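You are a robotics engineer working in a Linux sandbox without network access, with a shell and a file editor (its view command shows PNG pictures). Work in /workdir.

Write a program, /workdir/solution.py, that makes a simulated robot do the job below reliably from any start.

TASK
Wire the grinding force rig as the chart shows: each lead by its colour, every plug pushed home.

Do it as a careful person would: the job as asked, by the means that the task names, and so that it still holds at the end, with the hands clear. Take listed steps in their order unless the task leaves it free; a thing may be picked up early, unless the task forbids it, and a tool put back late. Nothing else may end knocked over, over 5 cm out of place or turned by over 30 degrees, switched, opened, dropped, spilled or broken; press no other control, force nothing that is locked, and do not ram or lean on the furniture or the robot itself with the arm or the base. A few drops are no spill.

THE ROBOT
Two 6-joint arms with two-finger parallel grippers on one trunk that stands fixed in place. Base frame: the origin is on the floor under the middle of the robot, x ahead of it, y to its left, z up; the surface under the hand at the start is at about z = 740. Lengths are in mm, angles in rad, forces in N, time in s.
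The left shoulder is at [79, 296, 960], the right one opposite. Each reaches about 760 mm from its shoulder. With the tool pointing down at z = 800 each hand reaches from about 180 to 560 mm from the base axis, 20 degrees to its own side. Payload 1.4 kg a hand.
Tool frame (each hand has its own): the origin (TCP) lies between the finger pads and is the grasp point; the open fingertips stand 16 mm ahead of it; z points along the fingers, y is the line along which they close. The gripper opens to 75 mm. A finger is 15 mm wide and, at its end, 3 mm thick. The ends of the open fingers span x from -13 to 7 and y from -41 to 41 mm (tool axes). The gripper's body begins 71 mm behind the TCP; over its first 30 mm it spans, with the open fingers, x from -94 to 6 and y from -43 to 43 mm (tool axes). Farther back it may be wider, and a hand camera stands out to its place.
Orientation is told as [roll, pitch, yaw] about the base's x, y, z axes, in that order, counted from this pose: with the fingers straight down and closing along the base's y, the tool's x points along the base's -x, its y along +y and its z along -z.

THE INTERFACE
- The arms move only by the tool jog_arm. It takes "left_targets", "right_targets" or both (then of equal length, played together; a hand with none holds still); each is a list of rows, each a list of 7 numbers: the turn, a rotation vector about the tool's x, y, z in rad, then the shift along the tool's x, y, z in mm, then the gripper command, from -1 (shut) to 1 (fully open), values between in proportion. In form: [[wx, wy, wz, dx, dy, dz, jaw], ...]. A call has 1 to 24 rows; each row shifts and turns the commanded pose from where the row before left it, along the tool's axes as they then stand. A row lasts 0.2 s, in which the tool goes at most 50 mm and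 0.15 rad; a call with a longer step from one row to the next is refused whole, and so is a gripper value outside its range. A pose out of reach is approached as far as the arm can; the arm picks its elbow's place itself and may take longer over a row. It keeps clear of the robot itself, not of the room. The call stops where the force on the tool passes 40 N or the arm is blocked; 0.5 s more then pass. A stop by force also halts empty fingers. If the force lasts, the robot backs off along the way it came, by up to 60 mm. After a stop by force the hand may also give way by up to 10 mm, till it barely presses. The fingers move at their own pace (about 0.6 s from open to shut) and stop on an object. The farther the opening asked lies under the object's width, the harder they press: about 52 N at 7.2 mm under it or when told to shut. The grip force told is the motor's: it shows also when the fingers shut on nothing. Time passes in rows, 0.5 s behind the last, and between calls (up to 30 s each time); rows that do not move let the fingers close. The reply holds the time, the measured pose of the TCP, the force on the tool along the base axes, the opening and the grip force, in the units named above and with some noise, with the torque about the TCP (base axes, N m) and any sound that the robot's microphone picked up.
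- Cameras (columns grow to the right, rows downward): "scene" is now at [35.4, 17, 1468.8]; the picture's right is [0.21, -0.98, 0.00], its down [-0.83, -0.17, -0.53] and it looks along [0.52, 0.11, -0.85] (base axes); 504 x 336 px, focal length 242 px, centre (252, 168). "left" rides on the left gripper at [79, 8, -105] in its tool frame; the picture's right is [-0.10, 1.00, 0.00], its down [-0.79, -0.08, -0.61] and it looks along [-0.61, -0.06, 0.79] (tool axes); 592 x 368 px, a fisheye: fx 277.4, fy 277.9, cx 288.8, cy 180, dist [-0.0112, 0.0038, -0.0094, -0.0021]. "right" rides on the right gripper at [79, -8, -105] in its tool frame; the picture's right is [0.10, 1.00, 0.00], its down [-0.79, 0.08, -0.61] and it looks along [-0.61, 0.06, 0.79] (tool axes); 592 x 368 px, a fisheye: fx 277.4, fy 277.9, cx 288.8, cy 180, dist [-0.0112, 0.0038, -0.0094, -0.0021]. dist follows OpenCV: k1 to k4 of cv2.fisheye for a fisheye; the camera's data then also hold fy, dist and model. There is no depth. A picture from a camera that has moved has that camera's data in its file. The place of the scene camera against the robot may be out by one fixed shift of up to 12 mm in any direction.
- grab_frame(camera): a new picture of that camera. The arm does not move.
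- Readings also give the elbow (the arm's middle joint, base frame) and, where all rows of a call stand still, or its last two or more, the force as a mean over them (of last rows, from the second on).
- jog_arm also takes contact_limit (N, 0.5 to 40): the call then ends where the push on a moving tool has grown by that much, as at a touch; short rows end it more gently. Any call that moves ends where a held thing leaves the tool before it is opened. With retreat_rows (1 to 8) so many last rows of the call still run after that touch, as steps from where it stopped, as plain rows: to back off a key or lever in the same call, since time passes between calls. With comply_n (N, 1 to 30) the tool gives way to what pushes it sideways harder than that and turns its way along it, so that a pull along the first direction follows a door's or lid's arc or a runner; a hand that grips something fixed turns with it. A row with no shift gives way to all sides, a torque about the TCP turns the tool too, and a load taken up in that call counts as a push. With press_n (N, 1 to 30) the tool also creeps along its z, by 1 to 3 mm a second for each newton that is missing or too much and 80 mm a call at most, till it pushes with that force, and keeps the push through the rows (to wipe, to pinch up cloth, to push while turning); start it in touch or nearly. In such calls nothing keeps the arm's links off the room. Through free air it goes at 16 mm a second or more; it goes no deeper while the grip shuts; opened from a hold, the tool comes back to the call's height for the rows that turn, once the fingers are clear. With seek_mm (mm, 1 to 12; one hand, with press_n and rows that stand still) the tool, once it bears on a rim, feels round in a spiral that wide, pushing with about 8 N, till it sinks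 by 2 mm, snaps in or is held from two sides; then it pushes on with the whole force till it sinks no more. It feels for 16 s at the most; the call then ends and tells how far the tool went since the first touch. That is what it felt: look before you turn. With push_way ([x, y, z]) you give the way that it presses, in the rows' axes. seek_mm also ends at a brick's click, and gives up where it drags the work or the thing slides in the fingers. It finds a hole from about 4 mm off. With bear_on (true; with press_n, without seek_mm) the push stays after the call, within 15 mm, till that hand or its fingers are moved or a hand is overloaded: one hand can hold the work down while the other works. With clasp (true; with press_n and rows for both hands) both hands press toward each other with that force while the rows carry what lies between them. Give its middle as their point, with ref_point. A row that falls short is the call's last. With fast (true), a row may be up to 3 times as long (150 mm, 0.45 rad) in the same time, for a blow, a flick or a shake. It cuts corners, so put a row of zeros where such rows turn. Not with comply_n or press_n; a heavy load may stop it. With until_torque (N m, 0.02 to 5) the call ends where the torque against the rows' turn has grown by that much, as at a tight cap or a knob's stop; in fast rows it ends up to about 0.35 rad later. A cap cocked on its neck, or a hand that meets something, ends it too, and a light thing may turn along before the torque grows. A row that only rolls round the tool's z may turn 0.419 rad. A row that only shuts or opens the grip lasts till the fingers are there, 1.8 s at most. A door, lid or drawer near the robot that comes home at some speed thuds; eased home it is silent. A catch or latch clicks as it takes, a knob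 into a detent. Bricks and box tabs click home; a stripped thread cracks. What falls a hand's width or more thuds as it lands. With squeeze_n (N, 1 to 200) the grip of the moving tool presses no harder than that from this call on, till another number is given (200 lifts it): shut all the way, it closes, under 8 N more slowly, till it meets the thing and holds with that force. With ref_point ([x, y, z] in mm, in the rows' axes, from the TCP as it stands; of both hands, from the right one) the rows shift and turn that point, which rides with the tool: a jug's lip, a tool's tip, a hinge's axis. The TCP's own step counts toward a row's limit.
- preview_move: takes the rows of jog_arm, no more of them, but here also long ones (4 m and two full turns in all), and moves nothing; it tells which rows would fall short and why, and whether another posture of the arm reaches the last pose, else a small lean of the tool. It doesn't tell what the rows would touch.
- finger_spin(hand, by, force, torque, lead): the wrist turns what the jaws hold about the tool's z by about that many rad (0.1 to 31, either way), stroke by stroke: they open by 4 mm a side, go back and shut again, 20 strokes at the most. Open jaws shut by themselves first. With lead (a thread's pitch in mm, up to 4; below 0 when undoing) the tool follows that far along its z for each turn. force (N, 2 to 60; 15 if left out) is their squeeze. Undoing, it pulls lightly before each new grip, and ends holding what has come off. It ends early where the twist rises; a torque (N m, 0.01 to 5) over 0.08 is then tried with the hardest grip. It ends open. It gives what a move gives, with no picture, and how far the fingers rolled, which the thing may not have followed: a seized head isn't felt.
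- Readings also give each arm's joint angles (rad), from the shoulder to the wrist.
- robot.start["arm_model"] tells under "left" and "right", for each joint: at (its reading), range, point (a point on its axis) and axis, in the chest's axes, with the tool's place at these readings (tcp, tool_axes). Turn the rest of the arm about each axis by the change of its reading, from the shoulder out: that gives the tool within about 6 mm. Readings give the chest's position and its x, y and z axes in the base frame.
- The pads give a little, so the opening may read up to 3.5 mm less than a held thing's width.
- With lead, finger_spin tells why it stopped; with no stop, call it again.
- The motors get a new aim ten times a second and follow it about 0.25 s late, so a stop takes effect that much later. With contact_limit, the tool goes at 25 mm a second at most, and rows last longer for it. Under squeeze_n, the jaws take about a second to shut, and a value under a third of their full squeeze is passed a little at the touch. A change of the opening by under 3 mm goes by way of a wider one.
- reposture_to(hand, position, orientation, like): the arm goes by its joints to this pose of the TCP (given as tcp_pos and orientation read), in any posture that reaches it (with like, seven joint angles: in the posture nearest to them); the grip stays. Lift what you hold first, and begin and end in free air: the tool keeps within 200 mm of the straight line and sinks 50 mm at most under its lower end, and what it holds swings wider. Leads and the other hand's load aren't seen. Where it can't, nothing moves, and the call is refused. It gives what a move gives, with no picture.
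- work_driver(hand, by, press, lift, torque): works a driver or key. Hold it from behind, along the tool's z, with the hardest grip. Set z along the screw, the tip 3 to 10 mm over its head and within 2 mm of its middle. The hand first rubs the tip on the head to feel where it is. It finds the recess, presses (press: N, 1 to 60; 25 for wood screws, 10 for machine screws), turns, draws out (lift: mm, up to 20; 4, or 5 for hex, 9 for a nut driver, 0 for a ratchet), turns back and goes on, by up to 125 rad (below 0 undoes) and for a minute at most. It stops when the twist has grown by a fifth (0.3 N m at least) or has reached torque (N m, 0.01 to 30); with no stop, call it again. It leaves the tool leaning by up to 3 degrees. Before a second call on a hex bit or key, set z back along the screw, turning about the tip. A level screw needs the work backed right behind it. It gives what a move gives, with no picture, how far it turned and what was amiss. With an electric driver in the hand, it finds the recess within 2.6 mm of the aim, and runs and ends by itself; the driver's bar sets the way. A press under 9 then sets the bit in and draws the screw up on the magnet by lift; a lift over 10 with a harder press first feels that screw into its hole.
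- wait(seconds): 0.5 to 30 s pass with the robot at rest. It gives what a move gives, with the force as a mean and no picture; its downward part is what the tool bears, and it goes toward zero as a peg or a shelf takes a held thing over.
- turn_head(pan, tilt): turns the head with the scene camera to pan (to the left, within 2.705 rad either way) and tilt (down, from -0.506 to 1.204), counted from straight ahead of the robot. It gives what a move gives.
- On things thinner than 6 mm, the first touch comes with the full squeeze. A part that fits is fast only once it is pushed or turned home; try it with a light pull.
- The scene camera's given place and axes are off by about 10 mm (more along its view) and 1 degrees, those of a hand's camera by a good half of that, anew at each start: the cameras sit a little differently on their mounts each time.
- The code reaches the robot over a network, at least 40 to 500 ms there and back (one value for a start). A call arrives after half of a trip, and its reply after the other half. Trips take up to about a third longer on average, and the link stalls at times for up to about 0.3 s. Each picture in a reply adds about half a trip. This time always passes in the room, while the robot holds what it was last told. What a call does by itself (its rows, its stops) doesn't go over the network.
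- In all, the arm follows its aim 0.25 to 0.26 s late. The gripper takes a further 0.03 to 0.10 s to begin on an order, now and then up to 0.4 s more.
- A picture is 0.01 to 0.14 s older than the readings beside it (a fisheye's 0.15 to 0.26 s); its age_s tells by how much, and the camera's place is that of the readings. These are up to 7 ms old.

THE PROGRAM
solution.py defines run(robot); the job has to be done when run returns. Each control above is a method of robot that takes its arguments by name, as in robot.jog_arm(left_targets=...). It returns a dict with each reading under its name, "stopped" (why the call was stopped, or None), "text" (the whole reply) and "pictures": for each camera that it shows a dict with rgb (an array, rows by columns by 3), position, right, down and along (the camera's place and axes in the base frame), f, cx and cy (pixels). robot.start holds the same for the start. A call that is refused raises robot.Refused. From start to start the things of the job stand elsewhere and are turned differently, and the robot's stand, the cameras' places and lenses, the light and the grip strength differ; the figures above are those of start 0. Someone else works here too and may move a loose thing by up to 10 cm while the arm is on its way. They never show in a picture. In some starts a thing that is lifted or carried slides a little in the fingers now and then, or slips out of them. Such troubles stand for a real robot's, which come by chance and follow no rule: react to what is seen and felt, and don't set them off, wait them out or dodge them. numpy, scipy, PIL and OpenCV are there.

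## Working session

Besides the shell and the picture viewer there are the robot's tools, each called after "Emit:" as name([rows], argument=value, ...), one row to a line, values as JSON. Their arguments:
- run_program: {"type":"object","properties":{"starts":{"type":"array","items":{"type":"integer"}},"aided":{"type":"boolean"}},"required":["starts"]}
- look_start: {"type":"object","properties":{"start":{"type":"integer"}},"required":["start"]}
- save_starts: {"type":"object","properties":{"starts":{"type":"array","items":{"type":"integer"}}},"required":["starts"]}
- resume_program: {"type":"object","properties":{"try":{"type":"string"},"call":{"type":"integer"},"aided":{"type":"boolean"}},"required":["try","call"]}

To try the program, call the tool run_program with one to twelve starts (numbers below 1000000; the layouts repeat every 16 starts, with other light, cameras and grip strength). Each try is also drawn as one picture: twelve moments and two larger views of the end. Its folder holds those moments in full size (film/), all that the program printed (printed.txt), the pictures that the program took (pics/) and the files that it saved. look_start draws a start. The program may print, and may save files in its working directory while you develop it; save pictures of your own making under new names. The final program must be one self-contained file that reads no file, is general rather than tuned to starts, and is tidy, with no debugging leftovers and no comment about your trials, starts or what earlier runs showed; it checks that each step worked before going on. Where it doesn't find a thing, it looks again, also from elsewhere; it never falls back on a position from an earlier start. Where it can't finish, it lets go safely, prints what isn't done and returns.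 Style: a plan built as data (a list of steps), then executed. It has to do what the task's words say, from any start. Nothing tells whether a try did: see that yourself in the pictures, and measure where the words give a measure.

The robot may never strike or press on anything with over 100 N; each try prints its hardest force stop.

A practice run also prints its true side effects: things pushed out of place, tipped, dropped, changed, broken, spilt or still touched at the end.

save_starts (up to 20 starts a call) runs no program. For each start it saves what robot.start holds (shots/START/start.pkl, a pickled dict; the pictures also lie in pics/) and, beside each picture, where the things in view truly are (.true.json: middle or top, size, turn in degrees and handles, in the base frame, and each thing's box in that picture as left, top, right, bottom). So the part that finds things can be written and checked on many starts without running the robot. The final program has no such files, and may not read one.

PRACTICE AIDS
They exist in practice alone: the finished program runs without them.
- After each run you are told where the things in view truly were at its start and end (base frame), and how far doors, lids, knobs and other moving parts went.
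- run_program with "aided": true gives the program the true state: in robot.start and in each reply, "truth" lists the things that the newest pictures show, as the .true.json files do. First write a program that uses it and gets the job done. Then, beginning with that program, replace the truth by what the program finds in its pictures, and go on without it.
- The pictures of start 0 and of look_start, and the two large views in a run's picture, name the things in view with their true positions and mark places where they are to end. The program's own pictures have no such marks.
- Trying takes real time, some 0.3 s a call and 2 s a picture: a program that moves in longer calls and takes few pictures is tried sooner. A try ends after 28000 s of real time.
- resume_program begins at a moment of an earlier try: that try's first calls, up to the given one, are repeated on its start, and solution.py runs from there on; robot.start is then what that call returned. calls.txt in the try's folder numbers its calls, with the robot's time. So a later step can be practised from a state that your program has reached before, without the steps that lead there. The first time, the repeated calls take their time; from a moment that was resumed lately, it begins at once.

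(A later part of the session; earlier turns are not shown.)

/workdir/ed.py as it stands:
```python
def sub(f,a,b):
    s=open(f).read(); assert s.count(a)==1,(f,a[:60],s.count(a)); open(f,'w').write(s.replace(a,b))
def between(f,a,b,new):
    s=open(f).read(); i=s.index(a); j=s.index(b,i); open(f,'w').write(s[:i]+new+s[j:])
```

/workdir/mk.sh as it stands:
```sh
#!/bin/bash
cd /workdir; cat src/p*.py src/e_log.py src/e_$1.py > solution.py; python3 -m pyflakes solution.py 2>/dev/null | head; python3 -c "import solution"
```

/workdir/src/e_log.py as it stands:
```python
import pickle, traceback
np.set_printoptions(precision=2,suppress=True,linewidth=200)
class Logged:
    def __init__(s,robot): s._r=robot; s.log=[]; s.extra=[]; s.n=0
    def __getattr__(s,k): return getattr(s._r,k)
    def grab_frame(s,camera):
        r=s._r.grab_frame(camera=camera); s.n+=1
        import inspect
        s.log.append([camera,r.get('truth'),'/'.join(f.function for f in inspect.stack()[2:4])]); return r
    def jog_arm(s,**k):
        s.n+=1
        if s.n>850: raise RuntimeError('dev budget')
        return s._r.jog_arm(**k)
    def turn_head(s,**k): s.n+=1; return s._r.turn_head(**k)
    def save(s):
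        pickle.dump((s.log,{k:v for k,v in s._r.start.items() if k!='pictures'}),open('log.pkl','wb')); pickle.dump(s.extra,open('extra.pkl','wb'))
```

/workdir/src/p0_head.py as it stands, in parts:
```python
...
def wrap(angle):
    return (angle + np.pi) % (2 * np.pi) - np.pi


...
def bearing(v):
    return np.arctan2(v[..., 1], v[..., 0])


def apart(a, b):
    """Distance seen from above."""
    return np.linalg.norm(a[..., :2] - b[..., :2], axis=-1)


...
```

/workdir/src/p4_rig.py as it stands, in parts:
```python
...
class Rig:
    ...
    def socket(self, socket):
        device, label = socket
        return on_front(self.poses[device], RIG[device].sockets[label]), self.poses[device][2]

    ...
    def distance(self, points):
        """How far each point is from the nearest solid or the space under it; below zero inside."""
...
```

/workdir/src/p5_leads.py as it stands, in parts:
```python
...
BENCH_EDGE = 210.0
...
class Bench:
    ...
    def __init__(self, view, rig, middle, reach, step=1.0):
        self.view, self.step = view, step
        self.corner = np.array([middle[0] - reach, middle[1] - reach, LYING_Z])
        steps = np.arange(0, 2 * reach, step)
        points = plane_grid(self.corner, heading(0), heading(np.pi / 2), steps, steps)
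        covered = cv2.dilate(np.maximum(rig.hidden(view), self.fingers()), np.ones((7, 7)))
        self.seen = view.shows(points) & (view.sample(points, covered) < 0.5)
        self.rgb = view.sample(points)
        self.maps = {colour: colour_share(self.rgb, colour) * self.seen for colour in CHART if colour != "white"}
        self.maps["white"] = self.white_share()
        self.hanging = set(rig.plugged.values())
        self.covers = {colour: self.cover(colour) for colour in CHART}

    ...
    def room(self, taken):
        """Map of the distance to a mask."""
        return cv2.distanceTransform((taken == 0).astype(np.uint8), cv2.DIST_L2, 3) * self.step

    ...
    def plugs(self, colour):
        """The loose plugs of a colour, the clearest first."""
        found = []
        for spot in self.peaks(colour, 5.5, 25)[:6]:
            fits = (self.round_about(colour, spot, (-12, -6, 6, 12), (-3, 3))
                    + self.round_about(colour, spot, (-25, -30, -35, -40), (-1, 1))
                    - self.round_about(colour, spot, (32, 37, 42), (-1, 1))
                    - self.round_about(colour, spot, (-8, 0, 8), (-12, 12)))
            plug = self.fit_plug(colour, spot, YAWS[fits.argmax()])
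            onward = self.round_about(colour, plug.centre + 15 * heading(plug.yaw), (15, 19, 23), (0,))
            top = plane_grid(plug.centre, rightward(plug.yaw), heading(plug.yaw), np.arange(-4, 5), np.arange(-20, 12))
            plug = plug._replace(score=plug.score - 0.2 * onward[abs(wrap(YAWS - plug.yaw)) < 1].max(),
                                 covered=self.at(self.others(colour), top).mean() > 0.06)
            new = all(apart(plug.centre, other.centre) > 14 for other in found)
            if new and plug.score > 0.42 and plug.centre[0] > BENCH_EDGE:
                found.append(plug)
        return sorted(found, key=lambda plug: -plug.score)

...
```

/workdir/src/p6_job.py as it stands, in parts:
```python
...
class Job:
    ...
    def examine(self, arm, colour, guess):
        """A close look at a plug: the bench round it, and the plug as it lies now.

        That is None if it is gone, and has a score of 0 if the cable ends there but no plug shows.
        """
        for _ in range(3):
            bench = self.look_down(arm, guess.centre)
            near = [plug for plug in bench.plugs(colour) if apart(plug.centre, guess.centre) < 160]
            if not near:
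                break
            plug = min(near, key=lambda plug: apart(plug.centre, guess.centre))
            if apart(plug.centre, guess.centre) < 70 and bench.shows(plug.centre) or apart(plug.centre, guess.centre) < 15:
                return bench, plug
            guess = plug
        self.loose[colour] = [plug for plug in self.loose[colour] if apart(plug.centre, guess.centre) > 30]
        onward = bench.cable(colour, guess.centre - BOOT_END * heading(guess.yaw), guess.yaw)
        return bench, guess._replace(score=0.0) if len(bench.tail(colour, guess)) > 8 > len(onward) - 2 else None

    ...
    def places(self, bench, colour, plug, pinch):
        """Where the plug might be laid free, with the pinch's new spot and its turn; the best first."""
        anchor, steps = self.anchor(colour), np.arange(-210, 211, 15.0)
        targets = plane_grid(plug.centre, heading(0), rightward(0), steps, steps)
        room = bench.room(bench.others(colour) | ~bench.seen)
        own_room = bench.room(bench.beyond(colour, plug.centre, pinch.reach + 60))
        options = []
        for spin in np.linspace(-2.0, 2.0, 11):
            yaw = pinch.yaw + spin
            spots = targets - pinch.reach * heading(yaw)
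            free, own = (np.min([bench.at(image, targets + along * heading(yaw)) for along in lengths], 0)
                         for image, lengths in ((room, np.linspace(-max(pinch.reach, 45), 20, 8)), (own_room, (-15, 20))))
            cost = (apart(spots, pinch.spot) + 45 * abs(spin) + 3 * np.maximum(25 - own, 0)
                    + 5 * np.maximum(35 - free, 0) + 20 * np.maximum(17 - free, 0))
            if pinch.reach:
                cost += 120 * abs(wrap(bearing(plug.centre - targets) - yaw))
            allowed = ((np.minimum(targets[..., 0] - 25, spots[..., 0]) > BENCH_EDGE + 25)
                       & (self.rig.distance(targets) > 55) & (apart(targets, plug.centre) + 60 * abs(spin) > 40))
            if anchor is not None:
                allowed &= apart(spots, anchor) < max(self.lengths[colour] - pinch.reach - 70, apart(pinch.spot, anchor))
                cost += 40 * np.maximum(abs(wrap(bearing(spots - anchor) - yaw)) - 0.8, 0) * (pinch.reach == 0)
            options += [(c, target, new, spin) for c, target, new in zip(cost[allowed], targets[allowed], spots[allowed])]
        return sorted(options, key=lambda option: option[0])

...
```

```bash
cd /workdir && cat > /tmp/e1.py <<'EOF'
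from ed import *
f='src/p5_leads.py'
sub(f,"return cv2.distanceTransform((taken == 0).astype(np.uint8), cv2.DIST_L2, 3) * self.step",
 "return np.minimum(cv2.distanceTransform((taken == 0).astype(np.uint8), cv2.DIST_L2, 3), 1000) * self.step")
sub(f,"        self.hanging = set(rig.plugged.values())\n",
"        self.hanging = {colour: rig.socket(socket)[0] for socket, colour in rig.plugged.items()}\n")
sub(f,"""            if new and plug.score > 0.42 and plug.centre[0] > BENCH_EDGE:
""","""            by_own_socket = colour in self.hanging and apart(plug.centre, self.hanging[colour]) < 90
            if new and plug.score > (0.58 if by_own_socket else 0.42) and plug.centre[0] > BENCH_EDGE:
""")
f='src/p6_job.py'
sub(f,"""            plug = min(near, key=lambda plug: apart(plug.centre, guess.centre))
""","""            plug = min(near, key=lambda plug: apart(plug.centre, guess.centre) - 150 * min(plug.score, 0.7))
""")
between(f,"            cost = (apart(spots, pinch.spot) + 45 * abs(spin)","            if anchor is not None:\n                allowed &=",
"""            distance = self.rig.distance(targets)
            cost = (apart(spots, pinch.spot) + 45 * abs(spin) + 3 * np.maximum(25 - own, 0)
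                    + 5 * np.maximum(35 - free, 0) + 20 * np.maximum(17 - free, 0) + 1.5 * np.maximum(100 - distance, 0))
            allowed = ((np.minimum(targets[..., 0] - 25, spots[..., 0]) > BENCH_EDGE + 25)
                       & (distance > 55) & (apart(targets, plug.centre) + 60 * abs(spin) > 40))
            if pinch.reach:
                # A plug trails behind the pinch, the more so the more cable there is between them.
                askew = abs(wrap(bearing(plug.centre - spots) - yaw))
                cost += 60 * askew
                allowed &= (askew < 25 / (pinch.reach - 35)) & (apart(spots, plug.centre) > 1.25 * pinch.reach)
""")
EOF
python3 /tmp/e1.py && sed -n '/def places/,/def plan_shift/p' src/p6_job.py && ./mk.sh try && python3 t_sh.py 2>&1 | cut -c1-330
```

```text
    def places(self, bench, colour, plug, pinch):
        """Where the plug might be laid free, with the pinch's new spot and its turn; the best first."""
        anchor, steps = self.anchor(colour), np.arange(-210, 211, 15.0)
        targets = plane_grid(plug.centre, heading(0), rightward(0), steps, steps)
        room = bench.room(bench.others(colour) | ~bench.seen)
        own_room = bench.room(bench.beyond(colour, plug.centre, pinch.reach + 60))
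        options = []
        for spin in np.linspace(-2.0, 2.0, 11):
            yaw = pinch.yaw + spin
            spots = targets - pinch.reach * heading(yaw)
            free, own = (np.min([bench.at(image, targets + along * heading(yaw)) for along in lengths], 0)
                         for image, lengths in ((room, np.linspace(-max(pinch.reach, 45), 20, 8)), (own_room, (-15, 20))))
            distance = self.rig.distance(targets)
            cost = (apart(spots, pinch.spot) + 45 * abs(spin) + 3 * np.maximum(25 - own, 0)
                    + 5 * np.maximum(35 - free, 0) + 20 * np.maximum(17 - free, 0) + 1.5 * np.maximum(100 - distance, 0))
            allowed = ((np.minimum(targets[..., 0] - 25, spots[..., 0]) > BENCH_EDGE + 25)
                       & (distance > 55) & (apart(targets, plug.centre) + 60 * abs(spin) > 40))
            if pinch.reach:
                # A plug trails behind the pinch, the more so the more cable there is between them.
                askew = abs(wrap(bearing(plug.centre - spots) - yaw))
                cost += 60 * askew
                allowed &= (askew < 25 / (pinch.reach - 35)) & (apart(spots, plug.centre) > 1.25 * pinch.reach)
            if anchor is not None:
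                allowed &= apart(spots, anchor) < max(self.lengths[colour] - pinch.reach - 70, apart(pinch.spot, anchor))
                cost += 40 * np.maximum(abs(wrap(bearing(spots - anchor) - yaw)) - 0.8, 0) * (pinch.reach == 0)
            options += [(c, target, new, spin) for c, target, new in zip(cost[allowed], targets[allowed], spots[allowed])]
        return sorted(options, key=lambda option: option[0])

    def plan_shift(self, arm, bench, wide, colour, plug):
   clutter [np.int64(122), np.int64(119), np.int64(109)] 193.63849 True
49 yellow Plug(centre=array([445.28, -21.61, 746.  ]), yaw=np.float64(1.0714937058696385), score=np.float32(0.6325851), covered=np.True_) None
   SHIFT yellow (np.float64(341.63464396076245), Pinch(cost=np.float64(211.25), spot=array([ 416.29, -113.11,  746.  ]), yaw=np.float64(1.2763070988768184), reach=97.0, grasp=Grasp(yaw=np.float64(1.2763070988768188), pitch=0.35, roll=0, opening=16)), array([ 425.5 , -148.07,  746.  ]), Grasp(yaw=np.float64(1.6763070988768192), p
   time 1.5772488117218018
   clutter [np.int64(300), np.int64(277), np.int64(253)] 0.0 True
94 yellow Plug(centre=array([445.11, -23.91, 746.  ]), yaw=np.float64(1.0833066741494184), score=np.float32(0.76347935), covered=np.True_) None
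   SHIFT yellow (np.float64(60.53250255738307), Pinch(cost=np.float64(25.25), spot=array([418.96, -91.03, 746.  ]), yaw=np.float64(1.4398966328953229), reach=73.0, grasp=Grasp(yaw=np.float64(1.4398966328953229), pitch=0.35, roll=0, opening=28)), array([ 360.58, -186.28,  746.  ]), Grasp(yaw=np.float64(1.4398966328953229), pitch=
   time 2.305847406387329
   clutter [np.int64(181), np.int64(148), np.int64(118)] 0.0 False
107 yellow Plug(centre=array([377.59, -28.66, 746.  ]), yaw=np.float64(1.3742145361036737), score=np.float32(0.76627326), covered=np.False_) None
   SHIFT yellow (np.float64(60.69913724708016), Pinch(cost=np.float64(21.25), spot=array([ 375.84, -112.46,  746.  ]), yaw=np.float64(1.7343858608133988), reach=85.0, grasp=Grasp(yaw=np.float64(-1.4072067927763943), pitch=0.0, roll=0, opening=28)), array([ 361.44, -157.53,  746.  ]), Grasp(yaw=np.float64(-1.4072067927763943), pi
   time 1.1617181301116943
   clutter [np.int64(504), np.int64(465), np.int64(422)] 0.071625 True
137 yellow Plug(centre=array([ 433.9 , -104.72,  746.  ]), yaw=np.float64(0.22664894091506405), score=np.float32(0.46003774), covered=np.True_) None
   SHIFT yellow (np.float64(42.36972425372295), Pinch(cost=np.float64(15.25), spot=array([ 382.68, -133.89,  746.  ]), yaw=np.float64(0.9162978572970224), reach=61.0, grasp=Grasp(yaw=np.float64(0.9162978572970228), pitch=0.0, roll=0, opening=28)), array([ 335.85, -194.84,  746.  ]), Grasp(yaw=np.float64(0.5162978572970229), pitc
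   time 1.804889440536499
   clutter [np.int64(249), np.int64(227), np.int64(208)] 35.52525 False
52 white Plug(centre=array([ 450.2 , -216.12,  746.  ]), yaw=np.float64(-1.4370663825996857), score=np.float32(0.69265544), covered=np.False_) None
   SHIFT white (np.float64(171.4393659366981), Pinch(cost=np.float64(79.25), spot=array([ 442.96, -167.7 ,  746.  ]), yaw=np.float64(-1.341686779114674), reach=49.0, grasp=Grasp(yaw=np.float64(-1.341686779114674), pitch=0.35, roll=0, opening=28)), array([ 431.69, -374.2 ,  746.  ]), Grasp(yaw=np.float64(-0.14168677911467387), pi
   time 4.830493450164795
   clutter [np.int64(32), np.int64(21), np.int64(11)] 1200.0 False
31 white Plug(centre=array([450.73, 117.22, 746.  ]), yaw=np.float64(0.8875670424938198), score=np.float32(0.7581558), covered=np.False_) None
   SHIFT white (np.float64(90.95392912122415), Pinch(cost=np.float64(36.25), spot=array([423.4 ,  63.81, 746.  ]), yaw=np.float64(1.3089969389957459), reach=61.0, grasp=Grasp(yaw=np.float64(1.3089969389957457), pitch=0.0, roll=-0.3, opening=28)), array([314.94,  28.29, 746.  ]), Grasp(yaw=np.float64(1.3089969389957457), pitch=0.
   time 1.822765827178955
   clutter [np.int64(0), np.int64(0), np.int64(0)] 1200.0 False
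25 red Plug(centre=array([479.66, 133.41, 746.  ]), yaw=np.float64(-1.7758520423824398), score=np.float32(0.7384468), covered=np.False_) None
   SHIFT red (np.float64(44.8701960991809), Pinch(cost=np.float64(21.0), spot=array([479.66, 133.41, 746.  ]), yaw=np.float64(-1.7758520423824398), reach=0.0, grasp=Grasp(yaw=np.float64(-1.7758520423824398), pitch=0.0, roll=0.3, opening=26)), array([449.66, 133.41, 746.  ]), Grasp(yaw=np.float64(-1.3758520423824394), pitch=0.0, 
   time 0.8286421298980713
   clutter [np.int64(299), np.int64(242), np.int64(176)] 1200.0 False
116 green Plug(centre=array([412.79, 436.78, 746.  ]), yaw=np.float64(1.2212508290105903), score=np.float32(0.72235537), covered=np.False_) None
   SHIFT green (np.float64(28.74982700797815), Pinch(cost=np.float64(12.25), spot=array([397.27, 390.37, 746.  ]), yaw=np.float64(1.341686779114674), reach=49.0, grasp=Grasp(yaw=np.float64(-1.7999058744751188), pitch=0.0, roll=0, opening=28)), array([391.12, 373.5 , 746.  ]), Grasp(yaw=np.float64(-1.3999058744751185), pitch=0.0,
   time 0.8408620357513428
   clutter [np.int64(172), np.int64(172), np.int64(172)] 2.2747834 True
181 blue Plug(centre=array([436.11, 224.13, 746.  ]), yaw=np.float64(0.4588375796921804), score=np.float32(0.7734404), covered=np.True_) None
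   SHIFT blue (np.float64(189.28354154262223), Pinch(cost=np.float64(141.25), spot=array([343.37, 153.78, 746.  ]), yaw=np.float64(1.341827414294992), reach=121.0, grasp=Grasp(yaw=np.float64(1.3418274142949915), pitch=0.0, roll=0, opening=16)), array([272.44, 176.73, 746.  ]), Grasp(yaw=np.float64(0.5418274142949917), pitch=0.0,
   time 2.4045300483703613
   clutter [np.int64(427), np.int64(376), np.int64(334)] 5.3607454 True
325 blue Plug(centre=array([444.17, 211.76, 746.  ]), yaw=np.float64(0.7352397607890211), score=np.float32(0.77762127), covered=np.True_) None
   SHIFT blue (np.float64(154.131854948262), Pinch(cost=np.float64(96.25), spot=array([362.42, 125.44, 746.  ]), yaw=np.float64(1.2763070988768186), reach=121.0, grasp=Grasp(yaw=np.float64(1.2763070988768188), pitch=0.0, roll=0, opening=16)), array([276.64, 171.28, 746.  ]), Grasp(yaw=np.float64(0.476307098876819), pitch=0.0, ro
   time 1.9193215370178223
   clutter [np.int64(0), np.int64(0), np.int64(0)] 1200.0 False
24 red Plug(centre=array([562.61, 531.99, 746.  ]), yaw=np.float64(1.372010252008959), score=np.float32(0.7403471), covered=np.False_) None
   SHIFT red (np.float64(106.13336563023421), Pinch(cost=np.float64(43.75), spot=array([552.23, 484.14, 746.  ]), yaw=np.float64(1.4072067927763945), reach=49.0, grasp=Grasp(yaw=np.float64(1.4072067927763943), pitch=0.0, roll=-0.45, opening=28)), array([506.43, 565.56, 746.  ]), Grasp(yaw=np.float64(1.0072067927763944), pitch=0.
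   time 2.556856632232666
   clutter [np.int64(0), np.int64(0), np.int64(0)] 1200.0 False
141 yellow Plug(centre=array([ 425.64, -289.3 ,  746.  ]), yaw=np.float64(-0.6423812876539285), score=np.float32(0.76601374), covered=np.False_) Grasp(yaw=np.float64(-0.6423812876539285), pitch=0.65, roll=0, opening=26)
   SHIFT yellow (np.float64(9.803300858899107), Pinch(cost=np.float64(0.0), spot=array([ 425.64, -289.3 ,  746.  ]), yaw=np.float64(-0.6423812876539285), reach=0.0, grasp=Grasp(yaw=np.float64(-0.6423812876539285), pitch=0.0, roll=0, opening=26)), array([ 440.64, -274.3 ,  746.  ]), Grasp(yaw=np.float64(-1.0423812876539285), pitc
   time 2.6018335819244385
```

```bash
cd /workdir && sed -i 's|(askew < 25 / (pinch.reach - 35))|(askew < 40 / pinch.reach)|' src/p6_job.py && ./mk.sh try
```

```text
(no output)
```

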